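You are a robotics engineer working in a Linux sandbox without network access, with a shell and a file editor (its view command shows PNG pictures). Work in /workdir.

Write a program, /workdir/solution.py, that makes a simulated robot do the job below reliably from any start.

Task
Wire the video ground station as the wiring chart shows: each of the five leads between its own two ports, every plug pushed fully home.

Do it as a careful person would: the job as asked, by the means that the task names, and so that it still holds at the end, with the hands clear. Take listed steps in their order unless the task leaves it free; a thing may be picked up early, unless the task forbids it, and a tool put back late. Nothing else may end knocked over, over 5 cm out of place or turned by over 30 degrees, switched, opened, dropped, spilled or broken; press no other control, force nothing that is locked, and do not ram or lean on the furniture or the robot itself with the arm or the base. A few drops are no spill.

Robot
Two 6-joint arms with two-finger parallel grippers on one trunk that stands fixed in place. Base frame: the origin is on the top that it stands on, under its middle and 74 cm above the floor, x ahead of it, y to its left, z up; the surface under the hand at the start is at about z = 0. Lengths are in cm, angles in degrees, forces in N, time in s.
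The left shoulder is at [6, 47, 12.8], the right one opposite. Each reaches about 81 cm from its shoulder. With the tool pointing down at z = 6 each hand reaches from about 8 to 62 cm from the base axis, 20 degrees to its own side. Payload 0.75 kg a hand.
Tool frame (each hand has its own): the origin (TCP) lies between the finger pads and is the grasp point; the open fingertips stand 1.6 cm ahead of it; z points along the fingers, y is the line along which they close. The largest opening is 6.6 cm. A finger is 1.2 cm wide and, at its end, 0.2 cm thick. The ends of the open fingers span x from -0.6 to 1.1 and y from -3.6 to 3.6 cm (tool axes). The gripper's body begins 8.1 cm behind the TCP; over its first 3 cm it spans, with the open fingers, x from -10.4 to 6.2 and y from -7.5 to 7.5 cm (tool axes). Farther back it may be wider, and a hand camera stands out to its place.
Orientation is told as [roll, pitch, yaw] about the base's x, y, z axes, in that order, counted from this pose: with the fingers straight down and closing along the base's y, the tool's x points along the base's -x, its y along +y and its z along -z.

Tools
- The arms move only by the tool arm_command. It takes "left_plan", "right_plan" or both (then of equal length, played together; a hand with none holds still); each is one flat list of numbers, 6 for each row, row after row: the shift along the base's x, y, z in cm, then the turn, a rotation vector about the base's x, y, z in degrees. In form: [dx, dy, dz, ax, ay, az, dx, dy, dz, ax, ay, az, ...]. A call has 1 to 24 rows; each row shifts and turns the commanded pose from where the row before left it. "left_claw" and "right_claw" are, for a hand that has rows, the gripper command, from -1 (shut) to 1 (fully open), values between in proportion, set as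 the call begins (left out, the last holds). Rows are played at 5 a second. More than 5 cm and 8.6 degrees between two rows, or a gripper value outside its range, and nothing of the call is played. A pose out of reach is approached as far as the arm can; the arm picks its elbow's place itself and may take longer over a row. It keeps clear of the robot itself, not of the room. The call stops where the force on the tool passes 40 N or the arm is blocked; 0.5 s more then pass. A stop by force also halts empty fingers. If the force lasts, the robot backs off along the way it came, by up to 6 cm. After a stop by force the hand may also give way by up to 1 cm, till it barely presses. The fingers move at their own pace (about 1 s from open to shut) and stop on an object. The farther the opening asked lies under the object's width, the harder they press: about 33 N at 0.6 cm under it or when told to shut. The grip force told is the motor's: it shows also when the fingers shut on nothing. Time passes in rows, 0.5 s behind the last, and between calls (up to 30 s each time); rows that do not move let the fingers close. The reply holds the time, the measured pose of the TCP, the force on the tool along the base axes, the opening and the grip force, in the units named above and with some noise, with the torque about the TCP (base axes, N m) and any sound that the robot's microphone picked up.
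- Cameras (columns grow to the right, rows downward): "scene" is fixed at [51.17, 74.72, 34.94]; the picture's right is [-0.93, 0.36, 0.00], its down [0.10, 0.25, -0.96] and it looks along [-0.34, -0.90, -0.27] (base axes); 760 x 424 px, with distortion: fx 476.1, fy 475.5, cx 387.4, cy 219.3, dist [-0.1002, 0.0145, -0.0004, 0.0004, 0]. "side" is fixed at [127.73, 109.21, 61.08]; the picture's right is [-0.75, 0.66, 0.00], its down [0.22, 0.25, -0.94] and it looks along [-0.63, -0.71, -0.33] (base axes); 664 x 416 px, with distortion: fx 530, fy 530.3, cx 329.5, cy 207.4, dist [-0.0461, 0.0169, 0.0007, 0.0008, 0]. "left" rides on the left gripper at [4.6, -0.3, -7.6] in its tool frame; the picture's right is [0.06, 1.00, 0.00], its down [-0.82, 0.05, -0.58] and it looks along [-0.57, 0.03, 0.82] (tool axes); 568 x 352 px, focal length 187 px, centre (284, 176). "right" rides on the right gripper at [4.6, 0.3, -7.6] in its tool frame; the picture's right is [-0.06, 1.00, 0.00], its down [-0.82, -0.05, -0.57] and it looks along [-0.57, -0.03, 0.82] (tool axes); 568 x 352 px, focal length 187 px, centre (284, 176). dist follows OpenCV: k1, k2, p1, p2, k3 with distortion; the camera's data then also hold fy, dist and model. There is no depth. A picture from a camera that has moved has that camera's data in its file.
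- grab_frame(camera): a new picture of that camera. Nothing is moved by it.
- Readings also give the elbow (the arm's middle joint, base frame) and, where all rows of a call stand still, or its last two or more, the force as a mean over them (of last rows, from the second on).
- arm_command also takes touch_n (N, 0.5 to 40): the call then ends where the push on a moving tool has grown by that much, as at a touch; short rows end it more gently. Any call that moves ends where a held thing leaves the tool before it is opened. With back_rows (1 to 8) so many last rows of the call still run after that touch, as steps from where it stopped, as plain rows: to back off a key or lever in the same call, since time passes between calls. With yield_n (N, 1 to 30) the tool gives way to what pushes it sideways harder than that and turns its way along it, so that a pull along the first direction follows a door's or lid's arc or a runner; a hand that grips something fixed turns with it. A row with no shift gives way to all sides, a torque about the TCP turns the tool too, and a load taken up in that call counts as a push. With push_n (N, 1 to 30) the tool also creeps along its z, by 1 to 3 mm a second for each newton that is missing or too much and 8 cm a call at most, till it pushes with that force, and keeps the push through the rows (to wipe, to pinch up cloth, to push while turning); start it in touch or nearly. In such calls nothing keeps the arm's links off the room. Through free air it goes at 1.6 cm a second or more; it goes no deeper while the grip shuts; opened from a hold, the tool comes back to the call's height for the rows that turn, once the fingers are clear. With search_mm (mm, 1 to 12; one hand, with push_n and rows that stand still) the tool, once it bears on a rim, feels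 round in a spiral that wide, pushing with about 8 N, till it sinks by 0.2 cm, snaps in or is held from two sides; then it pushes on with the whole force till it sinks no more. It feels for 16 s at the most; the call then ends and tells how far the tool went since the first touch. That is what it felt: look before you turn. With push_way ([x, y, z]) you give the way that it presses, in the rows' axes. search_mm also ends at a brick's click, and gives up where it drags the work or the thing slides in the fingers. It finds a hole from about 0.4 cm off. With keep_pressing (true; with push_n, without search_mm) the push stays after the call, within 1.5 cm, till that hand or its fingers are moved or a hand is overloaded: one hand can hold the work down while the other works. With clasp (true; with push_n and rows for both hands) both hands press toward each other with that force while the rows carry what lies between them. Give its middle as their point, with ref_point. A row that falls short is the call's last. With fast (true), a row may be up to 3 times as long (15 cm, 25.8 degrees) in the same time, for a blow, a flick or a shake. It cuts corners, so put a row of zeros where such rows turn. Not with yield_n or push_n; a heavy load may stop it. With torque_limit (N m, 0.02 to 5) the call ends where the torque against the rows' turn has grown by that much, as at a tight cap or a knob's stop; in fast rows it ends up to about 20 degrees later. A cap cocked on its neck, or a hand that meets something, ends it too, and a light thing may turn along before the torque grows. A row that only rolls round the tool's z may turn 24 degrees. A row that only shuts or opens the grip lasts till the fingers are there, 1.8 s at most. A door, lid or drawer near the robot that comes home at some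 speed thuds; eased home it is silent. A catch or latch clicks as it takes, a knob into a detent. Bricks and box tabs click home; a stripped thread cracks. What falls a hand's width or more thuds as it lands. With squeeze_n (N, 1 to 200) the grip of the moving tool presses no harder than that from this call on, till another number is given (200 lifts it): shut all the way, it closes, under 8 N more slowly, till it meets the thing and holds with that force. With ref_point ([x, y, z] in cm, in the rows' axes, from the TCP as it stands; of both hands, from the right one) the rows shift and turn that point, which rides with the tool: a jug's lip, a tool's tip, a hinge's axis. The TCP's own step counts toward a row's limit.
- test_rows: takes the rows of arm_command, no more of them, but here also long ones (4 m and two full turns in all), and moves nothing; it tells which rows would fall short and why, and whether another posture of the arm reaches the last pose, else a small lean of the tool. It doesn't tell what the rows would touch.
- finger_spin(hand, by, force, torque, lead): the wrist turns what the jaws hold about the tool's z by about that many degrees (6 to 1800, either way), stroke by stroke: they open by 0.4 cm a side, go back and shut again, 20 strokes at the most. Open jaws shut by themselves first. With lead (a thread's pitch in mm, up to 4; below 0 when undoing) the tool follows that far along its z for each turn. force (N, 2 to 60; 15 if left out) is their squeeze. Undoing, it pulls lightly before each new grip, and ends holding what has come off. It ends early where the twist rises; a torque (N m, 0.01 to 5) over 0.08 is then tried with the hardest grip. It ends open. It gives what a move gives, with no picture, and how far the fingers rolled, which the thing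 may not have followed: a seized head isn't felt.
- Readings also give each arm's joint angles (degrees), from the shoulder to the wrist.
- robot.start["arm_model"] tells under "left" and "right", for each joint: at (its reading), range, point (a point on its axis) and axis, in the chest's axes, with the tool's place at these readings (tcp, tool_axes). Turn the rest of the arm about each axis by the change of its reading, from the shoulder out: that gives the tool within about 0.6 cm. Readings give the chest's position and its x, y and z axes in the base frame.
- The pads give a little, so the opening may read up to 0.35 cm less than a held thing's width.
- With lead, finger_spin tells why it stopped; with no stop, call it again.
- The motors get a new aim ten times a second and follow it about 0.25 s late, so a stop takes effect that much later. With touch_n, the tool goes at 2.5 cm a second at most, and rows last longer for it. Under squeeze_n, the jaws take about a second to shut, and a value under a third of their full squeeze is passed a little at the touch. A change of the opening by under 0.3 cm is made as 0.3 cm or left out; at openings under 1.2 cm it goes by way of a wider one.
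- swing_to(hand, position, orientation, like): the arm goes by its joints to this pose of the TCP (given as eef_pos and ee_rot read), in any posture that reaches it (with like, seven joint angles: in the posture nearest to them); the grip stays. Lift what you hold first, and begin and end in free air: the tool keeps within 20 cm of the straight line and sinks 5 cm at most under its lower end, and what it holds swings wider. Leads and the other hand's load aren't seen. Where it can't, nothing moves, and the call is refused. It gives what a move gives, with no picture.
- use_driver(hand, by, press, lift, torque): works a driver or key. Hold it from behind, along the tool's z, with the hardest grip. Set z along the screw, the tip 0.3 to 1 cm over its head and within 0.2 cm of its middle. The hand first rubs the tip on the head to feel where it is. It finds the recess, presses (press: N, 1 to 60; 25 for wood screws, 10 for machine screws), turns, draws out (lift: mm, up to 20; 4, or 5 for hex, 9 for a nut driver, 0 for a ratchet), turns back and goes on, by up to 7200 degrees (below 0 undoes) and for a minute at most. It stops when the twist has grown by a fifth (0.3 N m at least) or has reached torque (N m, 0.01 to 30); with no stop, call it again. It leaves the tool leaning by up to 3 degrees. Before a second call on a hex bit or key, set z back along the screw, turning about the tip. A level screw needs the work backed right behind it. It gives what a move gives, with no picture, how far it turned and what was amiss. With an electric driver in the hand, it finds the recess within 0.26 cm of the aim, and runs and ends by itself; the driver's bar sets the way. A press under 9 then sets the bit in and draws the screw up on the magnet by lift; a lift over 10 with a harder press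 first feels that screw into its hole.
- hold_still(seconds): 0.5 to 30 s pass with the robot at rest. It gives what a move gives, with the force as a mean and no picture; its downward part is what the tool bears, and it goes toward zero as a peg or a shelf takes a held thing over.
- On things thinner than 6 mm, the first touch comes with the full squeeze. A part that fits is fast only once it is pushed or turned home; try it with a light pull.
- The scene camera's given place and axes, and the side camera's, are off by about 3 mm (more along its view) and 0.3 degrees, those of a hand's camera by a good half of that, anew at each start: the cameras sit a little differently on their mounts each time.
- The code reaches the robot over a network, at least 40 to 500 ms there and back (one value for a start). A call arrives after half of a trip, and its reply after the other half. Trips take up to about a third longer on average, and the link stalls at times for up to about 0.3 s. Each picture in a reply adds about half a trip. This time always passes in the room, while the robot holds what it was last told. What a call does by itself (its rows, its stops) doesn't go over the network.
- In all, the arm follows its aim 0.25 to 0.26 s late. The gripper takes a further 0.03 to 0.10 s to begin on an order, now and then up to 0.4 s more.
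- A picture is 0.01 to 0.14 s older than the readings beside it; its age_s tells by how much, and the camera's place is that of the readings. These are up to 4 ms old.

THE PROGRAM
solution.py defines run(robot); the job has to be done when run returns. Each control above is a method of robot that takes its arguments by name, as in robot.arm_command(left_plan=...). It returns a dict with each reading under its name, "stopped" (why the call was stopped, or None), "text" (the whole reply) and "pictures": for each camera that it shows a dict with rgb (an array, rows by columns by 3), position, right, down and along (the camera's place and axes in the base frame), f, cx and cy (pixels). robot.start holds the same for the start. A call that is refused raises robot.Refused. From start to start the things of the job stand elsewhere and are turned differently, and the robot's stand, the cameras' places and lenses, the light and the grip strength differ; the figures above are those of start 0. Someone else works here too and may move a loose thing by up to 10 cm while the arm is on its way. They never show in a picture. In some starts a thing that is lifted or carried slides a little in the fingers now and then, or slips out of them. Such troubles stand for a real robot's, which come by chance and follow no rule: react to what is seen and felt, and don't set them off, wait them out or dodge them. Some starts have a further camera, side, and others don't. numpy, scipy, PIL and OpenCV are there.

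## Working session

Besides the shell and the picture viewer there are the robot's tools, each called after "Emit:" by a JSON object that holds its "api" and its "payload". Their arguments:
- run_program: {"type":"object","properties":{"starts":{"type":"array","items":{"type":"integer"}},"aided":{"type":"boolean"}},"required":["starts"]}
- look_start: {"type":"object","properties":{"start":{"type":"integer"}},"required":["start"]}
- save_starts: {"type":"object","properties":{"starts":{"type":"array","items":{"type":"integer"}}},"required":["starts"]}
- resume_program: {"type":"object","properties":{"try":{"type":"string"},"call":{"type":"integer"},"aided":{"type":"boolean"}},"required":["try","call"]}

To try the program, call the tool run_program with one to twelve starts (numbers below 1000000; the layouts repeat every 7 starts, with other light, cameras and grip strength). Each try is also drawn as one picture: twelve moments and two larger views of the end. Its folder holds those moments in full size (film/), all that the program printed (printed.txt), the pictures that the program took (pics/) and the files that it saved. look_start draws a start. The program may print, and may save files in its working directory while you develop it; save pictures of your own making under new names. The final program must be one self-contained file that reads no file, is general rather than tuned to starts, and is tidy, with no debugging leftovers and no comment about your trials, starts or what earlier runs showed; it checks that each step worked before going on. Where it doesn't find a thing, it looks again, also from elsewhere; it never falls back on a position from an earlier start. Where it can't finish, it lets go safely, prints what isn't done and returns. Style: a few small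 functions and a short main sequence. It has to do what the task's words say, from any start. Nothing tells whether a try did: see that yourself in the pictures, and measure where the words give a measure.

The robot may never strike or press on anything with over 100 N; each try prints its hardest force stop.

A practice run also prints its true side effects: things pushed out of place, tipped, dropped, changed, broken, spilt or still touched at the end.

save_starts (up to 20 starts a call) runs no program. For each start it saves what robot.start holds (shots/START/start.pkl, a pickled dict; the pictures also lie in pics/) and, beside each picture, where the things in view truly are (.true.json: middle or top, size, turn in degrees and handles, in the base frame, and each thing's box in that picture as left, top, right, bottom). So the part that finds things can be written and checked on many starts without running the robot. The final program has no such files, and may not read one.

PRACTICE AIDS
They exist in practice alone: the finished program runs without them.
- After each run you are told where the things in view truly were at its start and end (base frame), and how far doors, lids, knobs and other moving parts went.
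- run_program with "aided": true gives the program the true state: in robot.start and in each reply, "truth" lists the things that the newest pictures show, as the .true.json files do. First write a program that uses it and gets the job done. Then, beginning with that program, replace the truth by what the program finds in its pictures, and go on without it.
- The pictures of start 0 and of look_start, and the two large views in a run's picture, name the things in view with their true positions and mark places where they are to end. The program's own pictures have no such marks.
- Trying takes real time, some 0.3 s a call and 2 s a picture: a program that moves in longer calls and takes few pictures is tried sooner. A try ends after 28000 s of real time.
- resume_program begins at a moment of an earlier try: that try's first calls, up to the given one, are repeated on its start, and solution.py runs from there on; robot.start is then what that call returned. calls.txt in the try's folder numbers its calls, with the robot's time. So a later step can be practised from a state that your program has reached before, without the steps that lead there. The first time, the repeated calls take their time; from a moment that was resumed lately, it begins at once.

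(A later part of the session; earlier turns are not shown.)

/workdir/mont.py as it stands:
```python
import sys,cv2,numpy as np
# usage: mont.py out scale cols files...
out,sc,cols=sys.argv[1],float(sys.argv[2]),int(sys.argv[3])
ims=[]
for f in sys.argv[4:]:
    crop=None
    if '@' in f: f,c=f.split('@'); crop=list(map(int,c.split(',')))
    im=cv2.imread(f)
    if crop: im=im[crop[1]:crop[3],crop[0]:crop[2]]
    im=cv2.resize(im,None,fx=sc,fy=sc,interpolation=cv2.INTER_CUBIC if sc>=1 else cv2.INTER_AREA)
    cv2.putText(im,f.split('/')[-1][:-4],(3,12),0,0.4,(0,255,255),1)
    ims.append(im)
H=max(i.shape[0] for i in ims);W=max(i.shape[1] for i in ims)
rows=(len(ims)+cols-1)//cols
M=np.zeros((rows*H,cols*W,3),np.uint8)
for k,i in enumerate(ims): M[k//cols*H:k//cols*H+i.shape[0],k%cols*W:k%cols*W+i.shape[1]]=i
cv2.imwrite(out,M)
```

```bash
cd /workdir && ls && cat build.sh && cat src/dbg.py && cat src/a_vision.py
```

```text
base0.py
build.sh
dev.py
jm.py
jm2.py
jm3.py
jm4.py
leans.py
loc.py
mont.py
off.py
pic.py
pics
pl.py
plt.py
plug.py
runs
seg.py
shots
solution.py
src
start0
t1.py
t10.py
t11.py
t12.py
t13.py
t14.py
t15.py
t16.py
t17.py
t18.py
t2.py
t3.py
t4.py
t5.py
t6.py
t7.py
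t8.py
t9.py
v
views.pkl
#!/bin/bash
cd /workdir
if [ "$1" = final ]; then cat src/a_vision.py src/b_motion.py src/c_job.py | grep -v '#DBG$' > solution.py
else cat src/a_vision.py src/b_motion.py src/c_job.py src/dbg.py $2 > solution.py; fi
python -c "exec(open('solution.py').read())" && wc -l solution.py


import pickle as _pickle, time as _time, builtins as _b, traceback as _tb
np.set_printoptions(precision=2, suppress=True, linewidth=220, legacy='1.25')
_LOG, _NOTES, _S = [], [], {}
def note(*a):
    _NOTES.append(' '.join(('%.2f' % x if isinstance(x, (float, np.floating)) else str(x)) for x in a))
def print(*a):
    if 'spy' in _S: note('PRINT', *a); _b.print('#%d' % _S['spy'].n, *a)
    else: _b.print(*a)
class _Spy:
    def __init__(s, robot): s._r = robot; s.start = robot.start; s.Refused = robot.Refused; s.n = 0; s.truth = robot.start.get('truth'); _S['spy'] = s
    def __getattr__(s, name):
        def call(**k):
            s.n += 1
            try: r = getattr(s._r, name)(**k)
            except Exception as e: _LOG.append(('refused', k, {'text': str(e)})); note('REFUSED', name, e); raise
            _LOG.append((name, k, {a: b for a, b in r.items() if a != 'pictures'}))
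            if r.get('truth'): s.truth = r['truth']
            if name == 'grab_frame': _S['side'] = k['camera']
            if 't' in r and name != 'test_rows':
                h = k.get('hand') or ('left' if 'left_plan' in k else 'right')
                extra = [l[:150] for l in r['text'].split('\n') if not l.startswith(('left_', 'right_', 'chest', 't:', 'left joints', 'right joints', 'stops so far'))]
                d = np.reshape(k.get(h + '_plan', [0] * 6), (-1, 6))
                note(f"  #{s.n} t={r['t']:.0f} {h[0]} {len(d)}x", d.sum(0), f"p={r[h+'_eef_pos']} r={r[h+'_ee_rot']} F={r[h+'_contact_force']} o={r[h+'_opening']} w={r[h+'_joint angles'][-1]}", extra or '')
            return r
        return call
def _dump():
    open('notes.txt', 'w').write('\n'.join(_NOTES) + '\n'); _pickle.dump(_LOG, open('log.pkl', 'wb'))
def _desc(p): return f"{p.p} hd {bearing(p.R[:,0])%360:.1f} pitch {np.degrees(np.arcsin(-p.R[2,0])):.1f}"
def _true(lead, pose):
    if 'spy' not in _S: return ''
    colour = [c for c in LEADS if LEADS[c] is lead][0]
    T = [t for t in _S['spy'].truth or [] if t['name'] == colour + ' plug']
    if not T: return ''
    grid = _S['hands'][_S['side']].grid
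    off = np.r_[wrapped(grid - [0.5, 2.0], 5), 0]
    c = pose([(lead.pin - 1) / 2, 0, 0]) - off
    t = min(T, key=lambda t: np.linalg.norm(np.array(t['centre']) - c))
    return f"TRUE d={c - t['centre']} yaw {(t['yaw'] + 90) % 360} pitch {90 - t['tilt']}"
_init = Hand.__init__
def _new(s, robot, side): _init(s, robot, side); _S.setdefault('hands', {})[side] = s
Hand.__init__ = _new
if 'run' in globals():
    _run = run
    def run(robot):
        try: _run(_Spy(robot))
        except BaseException: note(_tb.format_exc()); raise
        finally: _dump()
"""Wires the video ground station.

The hand cameras find their true pose from the grid on the cutting mat. In that frame each plug is
picked up, measured in the fingers, lined up with its port and pushed home. Lengths are in cm.
"""
from collections import namedtuple

import cv2
import numpy as np
from scipy import ndimage, optimize
from scipy.spatial.transform import Rotation

X, Y, Z = np.eye(3)
CELL = 5.0              # pitch of the mat's grid
CLEAR_ROWS = 135        # rows of a hand picture that the fingers leave free
BODY, RELIEF = 2.8, 1.0  # lengths of a plug's body and of its strain relief

Lead = namedtuple("Lead", "width height corner pin hues purity ports")
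LEADS = {   # as the chart shows, in an order that lays no finished lead over plugs still to come
    "white": Lead(1.8, 1.1, 0.3, 0.9, None, 0.2, ("recorder 5 V", "hub 5 V")),
    "red": Lead(1.33, 1.33, 0.665, 1.0, (-9, 10), 0.4, ("monitor 12 V", "hub 12 V")),
    "blue": Lead(2.1, 1.2, 0.3, 0.9, (203, 240), 0.47, ("monitor VIDEO", "recorder OUT")),
    "yellow": Lead(1.33, 1.33, 0.665, 1.4, (38, 70), 0.33, ("recorder IN", "receiver VIDEO")),
    "green": Lead(1.33, 1.33, 0.665, 1.0, (108, 162), 0.24, ("hub 9 V", "receiver 9 V")),
}
HDMI, USB, BARREL, JACK = (1.6, 0.65, 0.02), (1.36, 0.61, 0.02), (0.72, 0.72, 0.36), (0.52, 0.52, 0.26)
PANEL = {   # the station's front: each port's distance from the middle of the row, and its rim
    "monitor VIDEO": (-23.4, HDMI), "monitor 12 V": (-18.4, BARREL),
    "recorder OUT": (-11.6, HDMI), "recorder 5 V": (-7.2, USB), "recorder IN": (-3.1, JACK),
    "hub 12 V": (1.7, BARREL), "hub 5 V": (5.9, USB), "hub 9 V": (10.1, BARREL),
    "receiver VIDEO": (15.0, JACK), "receiver AUDIO": (19.2, JACK), "receiver 9 V": (23.4, BARREL),
}


class Trouble(Exception):
    """A step did not work out."""


# ---------------------------------------------------------------- geometry

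def turn(vector):
    return Rotation.from_rotvec(vector).as_matrix()


def turn_of(matrix):
    return Rotation.from_matrix(matrix).as_rotvec()


def about(axis, degrees):
    return turn(axis * np.radians(degrees))


def bearing(direction):
    return np.degrees(np.arctan2(direction[1], direction[0]))


def wrapped(value, period=360):
    return (value + period / 2) % period - period / 2


def ramp(value, zero, one):
    return np.clip((value - zero) / (one - zero), 0, 1)


class Pose(namedtuple("Pose", "R p")):
    def __matmul__(self, other):
        return Pose(self.R @ other.R, self(other.p))

    def __call__(self, points):
        return np.asarray(points, float) @ self.R.T + self.p

    def inverse(self):
        return Pose(self.R.T, -self.R.T @ self.p)

    def shifted(self, by):
        return Pose(self.R, self.p + by)

    def nudged(self, by):
        """Turned by by[:3] and shifted by by[3:], both in its own axes."""
        return self @ Pose(turn(by[:3]), np.asarray(by[3:], float))


def ahead(distance):
    return Pose(np.eye(3), distance * X)


def ring(x, width, height, corner, count=24):
    """Points on a rounded rectangle across the x axis."""
    a = (np.arange(count) + 0.5) * 2 * np.pi / count
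    c, s = np.cos(a), np.sin(a)
    return np.c_[np.full(count, x), np.sign(c) * (width / 2 - corner) + corner * c,
                 np.sign(s) * (height / 2 - corner) + corner * s]


class View:
    """A hand camera's picture and the pose it was taken from."""

    def __init__(self, picture):
        self.rgb = picture["rgb"].astype(np.float32)
        self.f = picture["f"]
        self.middle = np.array([picture["cx"], picture["cy"]]) - 0.5
        axes = np.array([picture["right"], picture["down"], picture["along"]]).T
        self.pose = Pose(turn(turn_of(axes)), np.array(picture["position"], float))
        top = cv2.blur(self.rgb[:CLEAR_ROWS], (5, 5)).reshape(-1, 3)
        colour = np.ptp(top, axis=1) / (top.max(1) + 10)
        self.grey = np.median(top[colour <= max(0.2, np.quantile(colour, 0.2))], axis=0) + 1

    def pixels(self, points):
        q = (np.asarray(points, float) - self.pose.p) @ self.pose.R
        return self.middle + self.f * q[..., :2] / np.maximum(q[..., 2:], 0.1)

    def sample(self, image, points):
        return lookup(image, self.pixels(points))


def lookup(image, pixels):
    pixels = pixels.astype(np.float32)
    return cv2.remap(image, pixels[..., 0], pixels[..., 1], cv2.INTER_LINEAR)


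# ---------------------------------------------------------------- the camera's true pose, from the mat

def line_filter(angle):
    y, x = np.mgrid[-10:11, -10:11]
    s = (x * np.cos(angle) + y * np.sin(angle)) / 1.15
    t = (y * np.cos(angle) - x * np.sin(angle)) / 4.0
    bell = np.exp(-(s ** 2 + t ** 2) / 2)
    kernel = bell * (np.average(s ** 2, weights=bell) - s ** 2)
    return (kernel / np.linalg.norm(kernel)).astype(np.float32)


LINE_FILTERS = [line_filter(k * np.pi / 24) for k in range(24)]


def grid_marks(view):
    """Points on thin bright lines of the mat: their rays, their normals in the picture, their weights."""
    rgb = view.rgb[:CLEAR_ROWS + 10]
    tone = np.sqrt(rgb.mean(2) + 10)
    response = np.array([cv2.filter2D(tone, -1, k) for k in LINE_FILTERS])
    soft, smooth = cv2.GaussianBlur(rgb, (0, 0), 1), cv2.GaussianBlur(tone, (0, 0), 1)
    soft /= view.grey
    plain = ndimage.maximum_filter(np.ptp(soft, axis=2) / (soft.max(2) + 0.1), 7) < 0.27
    plain &= ndimage.maximum_filter(smooth, 7) < 1.25 * ndimage.minimum_filter(smooth, 7)
    plain &= soft.mean(2) > 0.3
    plain[:4] = plain[-10:] = plain[:, :4] = plain[:, -4:] = False
    noise = 1.48 * np.median(np.abs(response[::6, plain])) if plain.any() else 1
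    v, u = np.nonzero(plain & (response.max(0) > 4 * noise))
    k = response[:, v, u].argmax(0)
    best = response[k, v, u]

    def peak(before, after):
        return 0.5 * (before - after) / np.minimum(before - 2 * best + after, -1e-6)

    angle = (k + peak(response[k - 1, v, u], response[(k + 1) % 24, v, u])) * np.pi / 24
    normal = np.c_[np.cos(angle), np.sin(angle)]
    step = np.where(np.abs(normal[:, :1]) > np.abs(normal[:, 1:]), [1, 0], [0, 1])
    before, after = (response[k, v + s * step[:, 1], u + s * step[:, 0]] for s in (-1, 1))
    pixel = np.c_[u, v] + peak(before, after)[:, None] * step
    crest = (best > before) & (best >= after)
    rays = np.c_[(pixel - view.middle) / view.f, np.ones(len(pixel))]
    return rays[crest], normal[crest], np.minimum(best[crest] / noise / 10, 1)


def skews(marks, R):
    """For each mark, its angle to the likelier set of grid lines, and the axis on which those are spaced."""
    rays, normal, _ = marks
    planes = np.array([np.cross(rays, R.T @ along) for along in (Y, X)])
    skew = (planes[..., 0] * normal[:, 1] - planes[..., 1] * normal[:, 0]) / np.linalg.norm(planes[..., :2], axis=2)
    axis = np.abs(skew).argmin(0)
    return np.choose(axis, skew), axis


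def on_mat(marks, pose):
    rays = marks[0] @ pose.R.T
    return rays, pose.p + rays * (pose.p[2] / np.maximum(-rays[:, 2], 0.05))[:, None]


def fit_grid(marks, pose, grid, f, scales):
    """Pulls the marks onto the nearest grid lines; gives the support found and the pose."""
    each = np.arange(len(marks[0]))
    for scale in scales:
        skew, axis = skews(marks, pose.R)
        rays, line = on_mat(marks, pose)
        line[each, axis] -= wrapped(line[each, axis] - grid[axis], CELL)
        line[:, 2] = 0
        along = np.eye(3)[1 - axis]
        plane = np.cross(line - pose.p, along)
        gain = f / np.linalg.norm((plane @ pose.R)[:, :2], axis=1)
        miss = (plane * rays).sum(1) * gain
        slope = np.c_[np.cross(rays, plane), np.cross(rays, along)].T * gain
        weight = marks[2] * np.exp(-0.5 * (skew / (0.06 + 0.008 * scale)) ** 2) / (1 + (miss / scale) ** 2) ** 2
        damping = scale ** 2 * np.diag([1000, 1000, 1000, 3, 3, 3])
        step = -np.linalg.solve((slope * weight) @ slope.T + damping, (slope * weight) @ miss)
        pose = Pose(turn(step[:3]) @ pose.R, pose.p + step[3:])
    return min(weight.sum(), 8 * weight[axis == 0].sum(), 4 * weight[axis == 1].sum()), pose


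def locate(view, grid):
    """Corrects the view's pose if enough of the mat shows. With no grid given, its lines lie where they are seen."""
    marks = grid_marks(view)
    doubt, count = ([0.05] * 3 + [2, 2, 0.8], 120) if grid is None else ([0.04] * 3 + [0.6] * 3, 24)
    lines = np.zeros(2) if grid is None else grid
    starts = [Pose(turn(e[:3]) @ view.pose.R, view.pose.p + e[3:])
              for e in np.r_[np.zeros((1, 6)), np.random.default_rng(0).normal(size=(count, 6)) * doubt]]
    few = [part[::len(part) // 600 + 1] for part in marks]
    fits = [fit_grid(few, start, lines, view.f, (12, 10, 8, 6, 4, 3, 2, 1.5, 1)) for start in starts]
    support, pose = fit_grid(marks, max(fits, key=lambda fit: fit[0])[1], lines, view.f, (1.5, 1, 1) + (0.7,) * 5)
    view.support, view.supports = support, (round(support), round(marks[2].sum()), sum(f[0] > 0.9 * max(g[0] for g in fits) for f in fits))  #DBG
    if support < 300:
        if grid is None:
            raise Trouble("the mat's grid is not made out")
        return grid
    slip = (pose.p - view.pose.p)[:2]
    kept = 0 * slip if grid is None else wrapped(slip, CELL)
    view.pose = pose.shifted(np.r_[kept - slip, 0])
    return wrapped(-slip, CELL) if grid is None else grid


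# ---------------------------------------------------------------- the ports

def rim_points(width, height, corner):
    """Five points on each of a port's four sides, for three loops: on its bright rim, inside and outside."""
    loops = []
    for grow in (0, -0.13, 0.13):
        t = np.linspace(-0.6, 0.6, 5)
        side = np.c_[np.cos(t), np.sin(t)] if corner > 0.1 else np.c_[np.ones(5), t]
        sides = np.array([side @ about(Z, a)[:2, :2] for a in (0, 90, 180, 270)]) * [width / 2 + grow, height / 2 + grow]
        loops.append(np.insert(sides, 0, 0, axis=2))
    return np.array(loops)


PORT_RIMS = np.array([rim_points(*rim) + at * Y for at, rim in PANEL.values()])


def rough_panel(views, tones, step=0.08):
    """Sweeps an upright plane through the room till rims show on it at the panel's spacing."""
    xs = np.arange(7, min(view.pose.p[0] for view in views) - 7, 0.1)
    y, z = np.meshgrid(np.arange(-36, 36, step), np.arange(1, 7, step))
    taps = {rim: np.round(rim_points(*rim)[:, :, ::2, :0:-1] / step).astype(int) for _, rim in PANEL.values()}
    votes = np.zeros((len(xs), *y.shape), np.float32)
    for x, layer in zip(xs, votes):
        for view, tone in zip(views, tones):
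            face = np.pad(lookup(tone, 3 * view.pixels(np.dstack([x + 0 * y, y, z])) + 1), 14) / 3
            hits = {}
            for rim, loops in taps.items():
                on, inside, outside = (np.array([sum(face[14 + i:i - 14, 14 + j:j - 14] for i, j in side)
                                                 for side in loop]) for loop in loops)
                hits[rim] = ramp(on.min(0) - inside.mean(0) - np.ptp(outside, axis=0) / 2, 0, 0.3)
            layer += sum(np.roll(hits[rim], -round(at / step), 1) for at, rim in PANEL.values())
    best, k = votes.max(), np.unravel_index(votes.argmax(), votes.shape)
    votes[tuple(slice(max(i - 8, 0), i + 9) for i in k)] = 0
    note("votes", best, votes.max())  #DBG
    if best < 1.4 * votes.max() + 1:
        raise Trouble("the ports are not made out")
    return np.array([xs[k[0]], y[k[1:]], z[k[1:]]])


def find_ports(views):
    """Fits the row of rims to the views; gives, by name, the pose in which a plug enters each port."""
    tones = [np.log(cv2.resize(v.rgb.mean(2), None, fx=3, fy=3, interpolation=cv2.INTER_CUBIC).clip(0) + 20)
             for v in views]

    def contrast(place):
        points = Pose(about(Z, place[3]), place[:3])(PORT_RIMS).reshape(1, -1, 3)
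        tone = np.array([lookup(t, 3 * v.pixels(points) + 1) for v, t in zip(views, tones)])
        on, inside, outside = np.moveaxis(tone.reshape(len(views), *PORT_RIMS.shape[:-1]).mean(4), 2, 0)
        return (on - (inside + outside) / 2).clip(-0.5, 0.5).mean(2), (on - inside).min(2) > 0.03

    place = np.r_[rough_panel(views, tones), 0]
    for size in (1, 0.3):
        seen = contrast(place)[1]
        simplex = place + size * np.r_[np.zeros((1, 4)), np.diag([0.1, 0.05, 0.05, 0.3])]
        place = optimize.minimize(lambda q: -contrast(q)[0][seen].sum(), place, method="Nelder-Mead",
                                  options={"initial_simplex": simplex, "xatol": 0.002}).x
    note("panel", place, contrast(place)[1].sum(0))  #DBG
    panel = Pose(about(Z, place[3]), place[:3])
    return {name: panel @ Pose(about(Z, 180), at * Y) for name, (at, _) in PANEL.items()}


# ---------------------------------------------------------------- the plugs

def solids(lead):
    """A plug's body, strain relief and first bit of cord; x points to its tip."""
    back = -BODY / 2
    return [np.r_[ring(-back, *lead[:3]), ring(back, *lead[:3])],
            np.r_[ring(back, 0.9, 0.9, 0.45), ring(back - RELIEF, 0.6, 0.6, 0.3)],
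            np.r_[ring(back - RELIEF, 0.44, 0.44, 0.22), ring(back - RELIEF - 0.5, 0.44, 0.44, 0.22)]]


SOLIDS = {lead: solids(lead) for lead in LEADS.values()}


def tint(view, lead):
    """How much each pixel has the lead's colour: about 1 more on the lead than on the mat beside it."""
    hue, purity, value = cv2.split(cv2.cvtColor(cv2.GaussianBlur(view.rgb, (0, 0), 0.6) / view.grey, cv2.COLOR_RGB2HSV))
    if lead.hues is None:
        return np.log2(value + 0.15) * 1.2 - 0.3 - 2 * ramp(purity - lead.purity, 0.05, 0.2) * ramp(value, 0.3, 0.6)
    beyond = np.abs(wrapped(hue - sum(lead.hues) / 2)) - (lead.hues[1] - lead.hues[0]) / 2
    like = ramp(beyond, 6, 0) * ramp(purity - lead.purity, -0.1, 0.1) * ramp(value, 0.1, 0.2)
    chroma = like * purity * value
    return like * ramp(chroma / (ndimage.maximum_filter(cv2.GaussianBlur(chroma, (0, 0), 1), 5) + 1e-3), 0.2, 0.55)


def outline(view, lead, pose):
    """Points of the plug (in its own frame) on its silhouette, and the outward normals in the picture."""
    hulls = []
    for solid in SOLIDS[lead]:
        pixel = view.pixels(pose(solid))
        order = cv2.convexHull(pixel.astype(np.float32), returnPoints=False)[:, 0]
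        side = pixel[np.roll(order, -1)] - pixel[order]
        length = np.linalg.norm(side, axis=1) + 1e-9
        hulls.append((solid[order], pixel[order], side[:, ::-1] * [1, -1] / length[:, None], length))
    points, normals = [], []
    for hull in hulls[:2]:
        corners, _, normal, length = hull
        run = np.r_[0, np.cumsum(length)]
        at = np.arange(0, run[-1], max(1.5, run[-1] / 150))
        loop = np.array([np.interp(at, run, np.r_[c, c[0]]) for c in corners.T]).T
        pixel = view.pixels(pose(loop))
        free = np.all([(pixel @ h[2].T - (h[1] * h[2]).sum(1)).max(1) > 1 for h in hulls if h is not hull], axis=0)
        points.append(loop[free])
        normals.append(normal[np.searchsorted(run, at, "right") - 1][free])
    return np.vstack(points), np.vstack(normals)


def across(image, pixels, normals, offsets):
    return lookup(image, pixels[:, None] + np.asarray(offsets)[None, :, None] * normals[:, None])


def overlap(view, mask, lead, pose, reach=2.5):
    """How well the lead's colour fills the plug's silhouette and ends at it, 1 at best."""
    points, normals = outline(view, lead, pose)
    if len(points) < 8:
        return 0.0
    inside, outside = across(mask, view.pixels(pose(points)), normals, [-reach, reach]).T
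    return (inside - outside).clip(-1, 1).mean()


def fit_plug(view, mask, lead, guess, spread):
    """Fits the plug's silhouette to the picture's edges; spread tells how far the guess may be off."""
    pose, prior = guess, np.diag(1 / np.square(spread))
    for reach in (5, 4, 3, 2, 2, 2, 2):
        points, normals = outline(view, lead, pose)
        if len(points) < 8:
            return pose, 0.0
        pixels = view.pixels(pose(points))
        t = np.arange(-reach, reach + 0.1, 0.25)
        edge = np.linalg.norm(across(view.rgb, pixels, normals, t + 0.75) - across(view.rgb, pixels, normals, t - 0.75), axis=2)
        inside = np.minimum(across(mask, pixels, normals, t - 1.75), across(mask, pixels, normals, t - 3))
        edge *= ramp(inside - across(mask, pixels, normals, t + 2), 0, 0.5)
        strongest = edge.max(1) + 1e-6
        near = (edge / strongest[:, None] - 0.6).clip(0) * (np.abs(t - t[edge.argmax(1)][:, None]) < 1.6) + 1e-9
        miss = near @ t / near.sum(1)
        slope = np.array([((view.pixels(pose.nudged(e)(points)) - pixels) * normals).sum(1) for e in 1e-3 * np.eye(6)]) / 1e-3
        weight = ramp(strongest, 0, 25) / (1 + (miss / (0.4 * reach)) ** 2) ** 2
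        off = guess.inverse() @ pose
        pull = (slope * weight) @ miss - prior @ np.r_[turn_of(off.R), off.p]
        pose = pose.nudged(np.linalg.solve((slope * weight) @ slope.T + prior, pull))
    return pose, overlap(view, mask, lead, pose, 1.5)


LYING = (0.005, 0.01, 0.5, 0.5, 0.5, 0.01)  # doubt of a plug's roll, pitch, yaw (rad) and x, y, z: flat on the mat
LOOSE = (0.01, 0.2, 0.2, 0.5, 0.5, 0.5)      # and where it need not lie flat


def find_plugs(view, lead, front):
    """The poses of the lead's plugs that lie on the table in front of the station."""
    mask, level = tint(view, lead), lead.height / 2
    mask[CLEAR_ROWS + 40:] = 0
    y, x = np.meshgrid(view.pose.p[1] + np.arange(-28, 28, 0.1), np.arange(front + 1.5, 46, 0.1))
    top = view.sample(mask, np.dstack([x, y, level + 0 * x])) > 0.5
    top = ndimage.binary_closing(ndimage.binary_opening(top), iterations=4)     # bridges a cord that lies across
    bulk = cv2.GaussianBlur(ndimage.distance_transform_edt(top) * 0.1, (0, 0), 4)
    peaks = np.argwhere((bulk == ndimage.maximum_filter(bulk, 19)) & (bulk > 0.25))
    found = []
    for i, j in sorted(peaks, key=lambda k: -bulk[tuple(k)])[:8]:
        poses = [Pose(about(Z, a), np.array([x[i, j], y[i, j], level])).nudged([0, 0, 0, along, aside, 0])
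                 for a in range(0, 360, 12) for along in (-0.6, 0.1, 0.8) for aside in (-0.35, 0, 0.35)]
        poses.sort(key=lambda pose: -overlap(view, mask, lead, pose, 3.5))
        fits = [fit_plug(view, mask, lead, pose.nudged([0, 0, a, 0, 0, 0]), LYING) for pose in poses[:3] for a in (0, np.pi)]
        pose, match = max(fits, key=lambda fit: fit[1])
        note("cand", pose.p, bearing(pose.R[:, 0]) % 360, [round(float(match), 2), round(float(max([f[1] for f in fits if f[0].R[:, 0] @ pose.R[:, 0] < 0] + [0])), 2)])  #DBG
        if match > 0.6 and all(np.linalg.norm(pose.p - other.p) > 1.2 for other in found):
            found.append(pose)
    return found
```

```bash
cd /workdir && cat src/b_motion.py && cat src/c_job.py
```

```text
# ---------------------------------------------------------------- the hands

DOWN = np.diag([-1.0, 1, -1])
WIDEST = 6.6
FINGERTIPS = np.array([0.5, 0, 1.6])    # in the tool's frame
HULL = [(x, y, z) for y, z, xs in ((7.5, -8.1, (-10.4, 6.2)), (3.5, -3, (-1, 2))) for x in xs for y in (-y, y)]
STILL = np.zeros(6)


def leaning(heading, tilt, place):
    """A tool pose whose fingers lean toward the heading, with the camera behind them."""
    return Pose(about(Z, heading) @ about(Y, -tilt) @ DOWN, np.array(place, float))


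def step_between(start, end):
    """The row that leads from one pose to another."""
    return np.r_[end.p - start.p, np.degrees(turn_of(end.R @ start.R.T))]


class Hand:
    """One arm, steered by where its camera finds it on the mat."""

    def __init__(self, robot, side):
        self.robot, self.side, self.sign = robot, side, 1 if side == "left" else -1
        self.take(robot.start)
        self.mount = self.read.inverse() @ View(robot.start["pictures"][side]).pose
        self.twist, self.offset = np.eye(3), np.zeros(3)
        self.grid = self.ports = self.partner = None
        self.sent, self.parked = STILL, False

    def take(self, reply):
        angles = Rotation.from_euler("xyz", reply[self.side + "_ee_rot"], degrees=True)
        self.read = Pose(angles.as_matrix() @ DOWN, np.array(reply[self.side + "_eef_pos"], float))
        self.opening = reply[self.side + "_opening"]
        self.force = np.array(reply[self.side + "_contact_force"], float)
        self.stopped = reply.get("stopped")

    @property
    def pose(self):
        return Pose(self.twist @ self.read.R, self.read.p + self.offset)

    @property
    def front(self):
        return max(port.p[0] for port in self.ports.values())

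    def look(self):
        view = View(self.robot.grab_frame(camera=self.side)["pictures"][self.side])
        self.read = view.pose @ self.mount.inverse()
        view.pose = self.pose @ self.mount
        self.grid = locate(view, self.grid)
        true = view.pose @ self.mount.inverse()
        self.twist, self.offset = true.R @ self.read.R.T, true.p - self.read.p
        note("look", self.robot.n, view.supports[:2], "tcp", true.p, "twist", np.degrees(turn_of(self.twist)), "off", self.offset)  #DBG
        return view

    def play(self, rows, **options):
        if self.parked:
            self.partner.park()
            self.parked = False
        for first in range(0, len(rows), 24):
            plan = {self.side + "_plan": [float(n) for n in np.ravel(rows[first:first + 24])]}
            self.take(self.robot.arm_command(**plan, **options))
            self.sent = self.sent + np.sum(rows[first:first + 24], axis=0)
            if self.stopped:
                return

    def move(self, *path, pace=2.5, rest=0, **options):
        rows = []
        for start, end in zip((self.pose,) + path, path):
            step = step_between(start, end)
            count = int(max(np.linalg.norm(step[:3]) / pace, np.linalg.norm(step[3:]) / 8)) + 1
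            rows += [step / count] * count
        self.play(rows + [STILL] * rest, **options)

    def over(self, pose, height):
        """A path to the pose that keeps at that height on the way."""
        ends = (self.pose, pose)
        if np.linalg.norm(step_between(*ends)[:2]) < 1:
            return (pose,)
        return (*(end.shifted(max(height - end.p[2], 0) * Z) for end in ends), pose)

    def look_from(self, pose):
        self.move(*self.over(pose, 8), rest=1)
        return self.look()

    def reaches(self, *path):
        rows = [step_between(start, end) for start, end in zip((self.pose,) + path, path)]
        reply = self.robot.test_rows(**{self.side + "_plan": [float(n) for n in np.ravel(rows)]})
        note("test", self.side, path[-1].p, reply["text"][:200].replace("\n", " | "))  #DBG
        return "fall short" not in reply["text"]

    def clears(self, pose):
        """Whether the gripper keeps off the devices, their aerials and the screen."""
        x, _, z = pose(HULL).T
        return np.all(z > np.select([x > self.front + 1, x > self.front - 2.5], [0, 8.5], 15.5))

    def grip(self, opening):
        self.play([STILL] * 2, **{self.side + "_claw": 2 * min(opening, WIDEST) / WIDEST - 1})

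    def lower(self, pose):
        """Sinks to the pose, or to just where the fingers touch."""
        self.move(pose.shifted(0.7 * Z), pace=0.4, touch_n=12)
        idle = self.force[2]
        for _ in range(14):
            if self.stopped or self.force[2] - idle > 4:
                return self.play([np.r_[0.1 * Z, 0, 0, 0]])
            if self.pose.p[2] < pose.p[2]:
                return
            self.play([np.r_[-0.12 * Z, 0, 0, 0]])

    def swing_clear(self):
        self.take(self.robot.swing_to(hand=self.side, position=[28, 36 * self.sign, 22], orientation=[0, 0, 180]))
        self.parked = True

    def park(self):
        if not self.parked:
            self.move(*self.over(leaning(180, 0, [28, 36 * self.sign, 22]), 12), pace=4)
            self.parked = True


# ---------------------------------------------------------------- finding things

def survey(hand):
    """Finds the ports as this hand's camera sees them, from farther back if need be."""
    for back in (0, 3, 6):
        try:
            hand.grid = None
            hand.look_from(leaning(180, 0, [26 + back, 14 * hand.sign, 13 + back / 2]))
            spots = [(20, 24, 9), (18, 18, 7), (20, 12, 9), (18, 6, 7), (20, 0, 9)]
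            hand.ports = find_ports([hand.look_from(leaning(180, 25, [x + back, y * hand.sign, z])) for x, y, z in spots])
            note("port", hand.ports["hub 5 V"].p - np.r_[hand.grid, 0])  #DBG
            return
        except Trouble as trouble:
            print(f"{hand.side} hand: {trouble}")
    raise Trouble("the station is not found")


def hand_for(hands, y):
    """The hand on that side; in the middle, the one that is at work."""
    return max(hands, key=lambda hand: hand.sign * y - 6 * hand.parked)


def search(hands, lead, around, count):
    """Looks over the table, from around that y outward, till so many loose plugs of the lead are seen."""
    spots = [(x, y) for x in (9, 17, 24) for y in (-38, -26, -14, 0, 14, 26, 38) if x < 24 or y]
    found = []
    for x, y in sorted(spots, key=lambda spot: spot[0] + abs(spot[1] - around)):
        hand = hand_for(hands, y)
        if hand.opening < 4:
            hand.grip(WIDEST)
        view = hand.look_from(leaning(180, 15, [hand.front + x, y, 12]))
        for plug in find_plugs(view, lead, hand.front):
            if all(np.linalg.norm(plug.p - other.p) > 2.5 for other in found):
                found.append(plug)
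        if len(found) >= count:
            break
    if not found:
        raise Trouble("no loose plug is found")
    return found[:count]


def close_look(hand, lead, near):
    """The pose of the plug that lies about there, seen from close above."""
    heading = 180 + np.clip(wrapped(bearing(near.R[:, 0]) - 180), -15, 15)
    view = hand.look_from(leaning(heading, 20, [max(near.p[0], hand.front + 4), near.p[1], 7]))
    plugs = [plug for plug in find_plugs(view, lead, hand.front) if np.linalg.norm(plug.p - near.p) < 3.5]
    if not plugs:
        raise Trouble("the plug is not where it was seen")
    return refit(view, lead, min(plugs, key=lambda plug: np.linalg.norm(plug.p - near.p)))


def refit(view, lead, guess):
    """The plug's pose in a near view: flat on the mat, unless it is clearly propped up."""
    mask = tint(view, lead)
    loose, match = fit_plug(view, mask, lead, guess, LOOSE)
    note("refit", match, _desc(loose), _true(lead, loose))  #DBG
    if match < 0.4:
        raise Trouble("the plug is not where it was seen")
    if abs(loose.R[2, 0]) > 0.08 or loose.p[2] > lead.height / 2 + 0.25:
        return loose
    flat = Pose(about(Z, bearing(loose.R[:, 0])), np.r_[loose.p[:2], lead.height / 2])
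    return fit_plug(view, mask, lead, flat, LYING)[0]


def at_port(hand, lead, port):
    """The pose of the lead's plug in that port and how far it is from home, or None if there is none."""
    home = port @ ahead(-BODY / 2)
    view = hand.look_from(leaning(180, 25, home.p + [1.5, 0, 4.5]))
    mask = tint(view, lead)
    fits = [fit_plug(view, mask, lead, home @ ahead(-out), (0.01, 0.03, 0.03, 0.5, 0.1, 0.04)) for out in (0, 0.5)]
    plug, match = max(fits, key=lambda fit: fit[1])
    note("at_port", match, (home.inverse() @ plug).p, _desc(plug), _true(lead, plug))  #DBG
    return (plug, -(home.inverse() @ plug).p[0]) if match > 0.5 else None


# ---------------------------------------------------------------- handling a plug

Grip = namedtuple("Grip", "plug fitted")    # in the tool's frame: the plug as taken, and its outline's free fit
Hold = namedtuple("Hold", "swerve tilt")    # the hand's turn from the plug's heading, and its lean
HOLDS = [Hold(swerve, 30) for swerve in (0, 15, -15, 30, -30)]   # these serve for plugging in
MAKESHIFTS = [Hold(swerve, 5) for swerve in (0, 30, -30, 180, 150, -150)]


def straddling(lead, plug, hold):
    """The tool pose with the fingertips beside the plug, down to its underside."""
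    tips = plug([0.1, 0, 0]) + (0.6 * np.sin(np.radians(hold.tilt)) - lead.height / 2) * Z
    return leaning(bearing(plug.R[:, 0]) + hold.swerve, hold.tilt, tips) @ Pose(np.eye(3), -FINGERTIPS)


def choose_hold(hands, lead, plug, name):
    """The hand and hold to take the plug with, and whether they also bring it into the port."""
    order = sorted(hands, key=lambda hand: -hand.sign * hand.ports[name].p[1])
    serving = [hand for hand in order if hand is order[0] or abs(hand.ports[name].p[1]) < 4.5]
    for holds, able in ((HOLDS, serving), (HOLDS + MAKESHIFTS, order)):
        for hold in holds:
            for hand in able:
                pose = straddling(lead, plug, hold)
                if hand.clears(pose) and hand.reaches(pose.shifted(6 * Z), pose):
                    return hand, hold, able is serving
    raise Trouble("the plug lies out of reach")


def pick(hand, lead, plug, hold):
    """Takes the plug and measures how it sits in the fingers."""
    hand.grip(lead.width + 1.1 + 0.03 * abs(wrapped(hold.swerve, 180)))
    plug = refit(hand.look_from(straddling(lead, plug, hold).shifted(3 * Z)), lead, plug)
    above = straddling(lead, plug, hold).shifted(1.6 * Z)
    hand.move(above)
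    plug = refit(hand.look(), lead, plug)
    hand.lower(straddling(lead, plug, hold).shifted(-0.3 * Z))
    note("bottom", step_between(straddling(lead, plug, hold), hand.pose))  #DBG
    hand.grip(0)
    if not -0.45 < hand.opening - lead.width < 0.1:
        raise Trouble("the fingers did not close on the plug alone")
    view = hand.look()
    between = plug.inverse() @ hand.pose
    aligned = about(Z, wrapped(bearing(hand.pose.R[:, 1]) - 90 - bearing(plug.R[:, 0]), 180)) @ plug.R
    plug = refit(view, lead, Pose(aligned, plug([0, between(FINGERTIPS)[1], 0])))
    note("held", _desc(plug), _true(lead, plug))  #DBG
    fitted = fit_plug(view, tint(view, lead), lead, plug, LOOSE)[0]
    return Grip(hand.pose.inverse() @ plug, hand.pose.inverse() @ fitted)


def find_tip(hand, lead, grip):
    """The pose of the plug's tip in the tool's frame: as it was taken, unless it is seen to have slid."""
    view = hand.look()
    if hand.opening < lead.width - 0.5:
        raise Trouble("the plug slipped out")
    mask, length = tint(view, lead), ahead(BODY / 2 + lead.pin)
    guesses = [(hand.pose @ grip.fitted).nudged([0, a, 0, x, 0, 0]) for a, x in ((0, 0), (0.2, 0), (-0.2, 0), (0, 0.4), (0, -0.4))]
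    fits = [fit_plug(view, mask, lead, guess, LOOSE) for guess in guesses]
    fitted, match = max(fits, key=lambda fit: fit[1] + 0.05 * (fit is fits[0]))
    taken = grip.plug @ length
    tip = hand.pose.inverse() @ fitted @ grip.fitted.inverse() @ taken
    slid = taken.inverse() @ tip
    note("find_tip", np.array([f[1] for f in fits]), slid.p, np.degrees(turn_of(slid.R)), _desc(hand.pose @ grip.plug), _true(lead, hand.pose @ grip.plug))  #DBG
    if match < 0.35 or np.linalg.norm(turn_of(slid.R)) > 0.35:
        raise Trouble("the plug has shifted in the fingers")
    return tip if np.linalg.norm(slid.p) > 0.13 or np.linalg.norm(turn_of(slid.R)) > 0.05 else taken


def line_up(hand, tip, port):
    """Brings the tip before the port, always by the same stroke, so that the joints' friction repeats."""
    for _ in range(8):
        if np.abs((port.inverse() @ hand.pose @ tip).p - [-0.5, 0, 0]).dot([0.2, 1, 1]) < 0.11:
            return
        hand.move(*(port @ ahead(-gap) @ tip.inverse() for gap in (2, 0.5)), pace=0.5, rest=1)


def lean_on(hand, tip, port, step, enough):
    """Pushes or pulls in small steps, keeping the plug straight, till enough(depth, load); then eases off."""
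    start, sent, idle = hand.pose, hand.sent, hand.force
    for _ in range(45):
        at = port.inverse() @ hand.pose @ tip
        load = abs((hand.force - idle) @ port.R[:, 0])
        note("lean", at.p, np.degrees(turn_of(at.R)), hand.force - idle)  #DBG
        if enough(at.p[0], load) or load > 26 or hand.stopped:
            break
        aside = at.p[1:] - at.p[1:].clip(-0.03, 0.03)
        hand.move(port @ Pose(np.eye(3), at.p + np.r_[step, -aside]) @ tip.inverse(), rest=1)
    if not hand.stopped:
        hand.play([(step_between(start, hand.pose) - hand.sent + sent) / 5] * 5 + [STILL])
    return (port.inverse() @ hand.pose @ tip).p[0]


def insert(hand, lead, grip, port):
    """Carries the held plug to the port and pushes it home."""
    def enough(depth, load):
        return depth > lead.pin - 0.12 and load > 14 or depth > lead.pin + 0.2 or depth < 0.1 and load > 10

    hand.move(*hand.over(port @ ahead(-3 - lead.pin - BODY / 2) @ grip.plug.inverse(), 7.5), pace=1.5, rest=1)
    for miss in ((0, 0), (0, 0), (0, 0.1), (0, -0.1)):
        aim = port.nudged([0, 0, 0, 0, *miss])
        for _ in range(2):
            tip = find_tip(hand, lead, grip)
            if not hand.clears(port @ ahead(lead.pin) @ tip.inverse()):
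                raise Trouble("the plug has shifted in the fingers")
            line_up(hand, tip, aim)
        lean_on(hand, tip, aim, 0.3, enough)
        tip = find_tip(hand, lead, grip)
        note("depth", (port.inverse() @ hand.pose @ tip).p)  #DBG
        if (port.inverse() @ hand.pose @ tip).p[0] > lead.pin - 0.14:
            return
        lean_on(hand, tip, aim, -0.3, lambda depth, load: depth < -0.5)
    raise Trouble("the plug does not go home")


def set_down(hand, lead, place, hold):
    """Lays the held plug on the mat, pointing at the station."""
    pose = straddling(lead, Pose(about(Z, 180), np.r_[place[:2], lead.height / 2]), hold)
    hand.move(hand.pose.shifted(1.5 * X))
    hand.move(*hand.over(pose.shifted(2 * Z), 6), pace=1.5)
    hand.lower(pose)


def let_go(hand, lead):
    hand.grip(lead.width + 1.1)
    hand.move(hand.pose.shifted([0.5, 0, 3.5]), pace=1)


def connect(hands, lead, plug, name):
    """Takes the plug and pushes it home in that port, or else lays it down where it is easier to take."""
    hand, hold, direct = choose_hold(hands, lead, plug, name)
    if plug.p[2] < 2:
        plug = close_look(hand, lead, plug)
        hand, hold, direct = choose_hold(hands, lead, plug, name)
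    port = hand.ports[name]
    try:
        grip = pick(hand, lead, plug, hold)
        try:
            if not direct:
                raise Trouble("the plug needs another hold")
            insert(hand, lead, grip, port)
        except Trouble:
            y = plug.p[1] if port.p[1] * plug.p[1] > 0 else 0
            set_down(hand, lead, [hand.front + 9, y], Hold(hold.swerve // 150 * 180 % 360, hold.tilt))
            raise
    finally:
        let_go(hand, lead)
    return hand


# ---------------------------------------------------------------- the job

def next_pair(hands, lead, names):
    """The loose plug and the free port to do next: left to left, right to right, and away from the other plug."""
    ys = {name: hands[0].ports[name].p[1] for name in names}
    plugs = search(hands, lead, 1.3 * np.mean(list(ys.values())), len(names))
    if len(plugs) == 1:
        return plugs[0], min(names, key=lambda name: abs(ys[name] - plugs[0].p[1]))
    plugs.sort(key=lambda plug: plug.p[1])
    names = sorted(names, key=ys.get)
    first = max((0, 1), key=lambda k: abs(ys[names[k]] - plugs[1 - k].p[1]))
    return plugs[first], names[first]


def is_home(hands, lead, name):
    """Looks at the port; a plug that hangs in it short of home is pushed again."""
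    for again in (True, False):
        hand = hand_for(hands, 3 * hands[0].ports[name].p[1])
        seen = at_port(hand, lead, hand.ports[name])
        if seen is None or seen[1] < 0.16:
            return seen is not None
        if again:
            connect(hands, lead, seen[0], name)
    return False


def wire(hands, colour, todo):
    """Plugs the lead into those of its ports that are still to do."""
    lead = LEADS[colour]
    for _ in range(8):
        names = [name for name in lead.ports if name in todo]
        if not names:
            return
        try:
            plug, name = next_pair(hands, lead, names)
            note("JOB", colour, name, _desc(plug), _true(lead, plug))  #DBG
            connect(hands, lead, plug, name)
            if is_home(hands, lead, name):
                todo.remove(name)
        except Trouble as trouble:
            print(f"{colour} lead: {trouble}")


def run(robot):
    hands = left, right = Hand(robot, "left"), Hand(robot, "right")
    left.partner, right.partner = right, left
    leads = {name: lead for lead in LEADS.values() for name in lead.ports}
    todo = set(leads)
    try:
        for hand in hands:
            hand.swing_clear()
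        for hand in hands:
            survey(hand)
        for _ in range(2):
            for colour in LEADS:
                wire(hands, colour, todo)
            todo = {name for name in reversed(PANEL) if name in leads and not is_home(hands, leads[name], name)}
            if not todo:
                break
    except (Trouble, robot.Refused) as trouble:
        print(trouble)
    for hand in hands:
        hand.park()
    print("Not plugged in: " + ", ".join(sorted(todo)) if todo else "All five leads are wired.")
```

```bash
cd /workdir && cat jm.py && cat leans.py && cat seg.py && cat pic.py && ls runs
```

```text
exec(open('off.py').read())
import glob
JN=[0,1,3,4,5,6]
class Model:
    def __init__(s,m):
        s.at=np.array(m['at'])[JN]; s.point=np.array(m['point'])[JN]+[0,0,12.8]; s.axis=np.array(m['axis'])[JN]; s.axis/=np.linalg.norm(s.axis,axis=1)[:,None]
        s.tool=Pose(turn(turn_of(np.array(m['tool_axes']).T)),np.array(m['tcp'])+[0,0,12.8])
    def fk(s,q):
        T=Pose(np.eye(3),np.zeros(3)); A=[];P=[]
        for a,p,d in zip(s.axis,s.point,q-s.at):
            A.append(T.R@a);P.append(T(p)); R=about(a,d); T=T@Pose(R,p-R@p)
        T=T@s.tool; A=np.array(A);P=np.array(P)
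        return T,np.c_[np.cross(A,T.p-P)*np.pi/180,A].T   # per degree -> cm, deg
    def ik(s,q,step):
        T0=s.fk(q)[0]; goal=Pose(turn(np.radians(step[3:]))@T0.R,T0.p+step[:3]); q=q.copy()
        for _ in range(6):
            T,J=s.fk(q); q=q+np.linalg.solve(J,step_between(T,goal))
        return q
def rd(r,side): return Pose(Rotation.from_euler('xyz',r[side+'_ee_rot'],degrees=True).as_matrix()@DOWN,np.array(r[side+'_eef_pos']))
def track(run,side):
    st=int(run.split('start')[1]); M=Model(pickle.load(open(f'shots/{st}/start.pkl','rb'))['arm_model'][side])
    L=pickle.load(open(f'runs/{run}/log.pkl','rb')); cmd=None; out=[]
    for i,(n,k,r) in enumerate(L):
        if n=='swing_to' and k['hand']==side: cmd=leaning(180,0,k['position'])
        if n!='arm_command' or side+'_plan' not in k or cmd is None: continue
        rows=np.reshape(k[side+'_plan'],(-1,6)); before=cmd
        for row in rows: cmd=Pose(turn(np.radians(row[3:]))@cmd.R,cmd.p+row[:3])
        now=rd(r,side); q=np.array(r[side+'_joint angles'])[JN]; T,J=M.fk(q)
        lag=step_between(now,cmd); e=M.ik(q,lag)-q if np.linalg.norm(lag[:3])<12 else np.full(6,np.nan)
        Jm=J.copy(); Jm[:3]*=180/np.pi/100
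        tau=-Jm.T@np.r_[r[side+'_contact_force'],r[side+'_torque']]
        out.append(dict(n=i+1,q=q,e=e,tau=tau,lag=lag,stop=r['stopped'],fkerr=step_between(T,now),J=Jm,F=np.r_[r[side+'_contact_force'],r[side+'_torque']],rows=rows,now=now,text=r['text']))
        if r['stopped']: cmd=now
    return M,out
if __name__=='__main__':
    from plt import panel
    ims=[];ax=range(4)
    for a,(run,side) in zip(ax,(('007_start1','left'),('007_start1','right'),('007_start4','left'),('007_start0','right'))):
        M,O=track(run,side); print(run,side,np.median([o['fkerr'] for o in O],0),np.std([o['fkerr'] for o in O],0))
        for o in O:
            if o['stop']: print('  ',o['n'],o['lag'],o['e'],o['stop'][:60])
        O=[o for o in O if not o['stop']]
        E=np.array([o['e'] for o in O]);T=np.array([o['tau'] for o in O])
        for j in range(6): ims.append(panel(E[:,j],T[:,j],f'j{j+1}'))
    sheet(ims,6)
import re,sys,numpy as np
np.set_printoptions(precision=2,suppress=True,linewidth=200)
def vecs(l): return [np.array(v.replace(',',' ').split(),float) for v in re.findall(r'\[([-\d\.\s,e]+)\]',l)]
for run in sys.argv[1:]:
    L=open('runs/'+run+'/notes.txt').read().split('\n'); job='';cur=[];hand='';n=0;n0=0
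    print('==',run)
    for l in L:
        if l.startswith('JOB'): job=' '.join(l.split()[1:4])
        m=re.match(r'  #(\d+) t=\d+ (\w)',l)
        if m: n=int(m[1]); hand=m[2]
        if l.startswith('lean'):
            if not cur: n0=n
            cur.append(vecs(l))
        if l.startswith('find_tip'):
            ft=l
        if l.startswith('depth'):
            P=np.array([c[0] for c in cur]); F=np.array([c[2] for c in cur]); k=np.argmax(P[:,0]>-0.08)
            print(f"{job:24s}{hand} #{n0} n={len(cur):2d} st{P[0]} in{P[k][1:]} end{P[-1]} F{F[-1].round(0)} -> {vecs(l)[0]} {ft[ft.index('TRUE')+5:] if 'TRUE' in ft else ''}")
        if l.startswith(('find_tip','depth','PRINT')) and not l.startswith('depth') and cur and cur[-1][0][0]<-0.3: cur=[]
        if l.startswith('depth'): cur=[]
        if l.startswith('at_port'): print('     ',l[:130])
import sys,re
run,a,b=sys.argv[1],int(sys.argv[2]),int(sys.argv[3]); skip=sys.argv[4].split(',') if len(sys.argv)>4 else []
n=0
for l in open('runs/'+run+'/notes.txt'):
    m=re.match(r'(?:  #|look )(\d+)',l)
    if m: n=int(m[1])
    if a<=n<=b and not any(l.strip().startswith(s) for s in skip): print(l.rstrip()[:int(sys.argv[5]) if len(sys.argv)>5 else 170])
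import pickle,glob,sys,re
def picmap(run):
    L=pickle.load(open(run+'/log.pkl','rb'))
    fs=[f for f in sorted(glob.glob(run+'/pics/*.png'),key=lambda f:int(f.split('/')[-1].split('_')[0])) if not f.split('/')[-1].startswith('000')]
    ns=[i+1 for i,l in enumerate(L) if l[0]=='grab_frame']
    return dict(zip(ns,fs))
if __name__=='__main__':
    # pic.py run scale cols crop|- n...
    import subprocess,os
    run,sc,cols,crop=sys.argv[1:5]; m=picmap('runs/'+run)
    if os.path.exists('v/a.png'): os.remove('v/a.png')
    subprocess.run(['python','mont.py','v/a.png',sc,cols]+[m[int(n)]+('' if crop=='-' else '@'+crop) for n in sys.argv[5:]])
002_start1
003_start1
004_start4
004_start5
005_start2
005_start4
005_start6
006_start2
006_start4
006_start6
007_start0
007_start1
007_start3
007_start4
```

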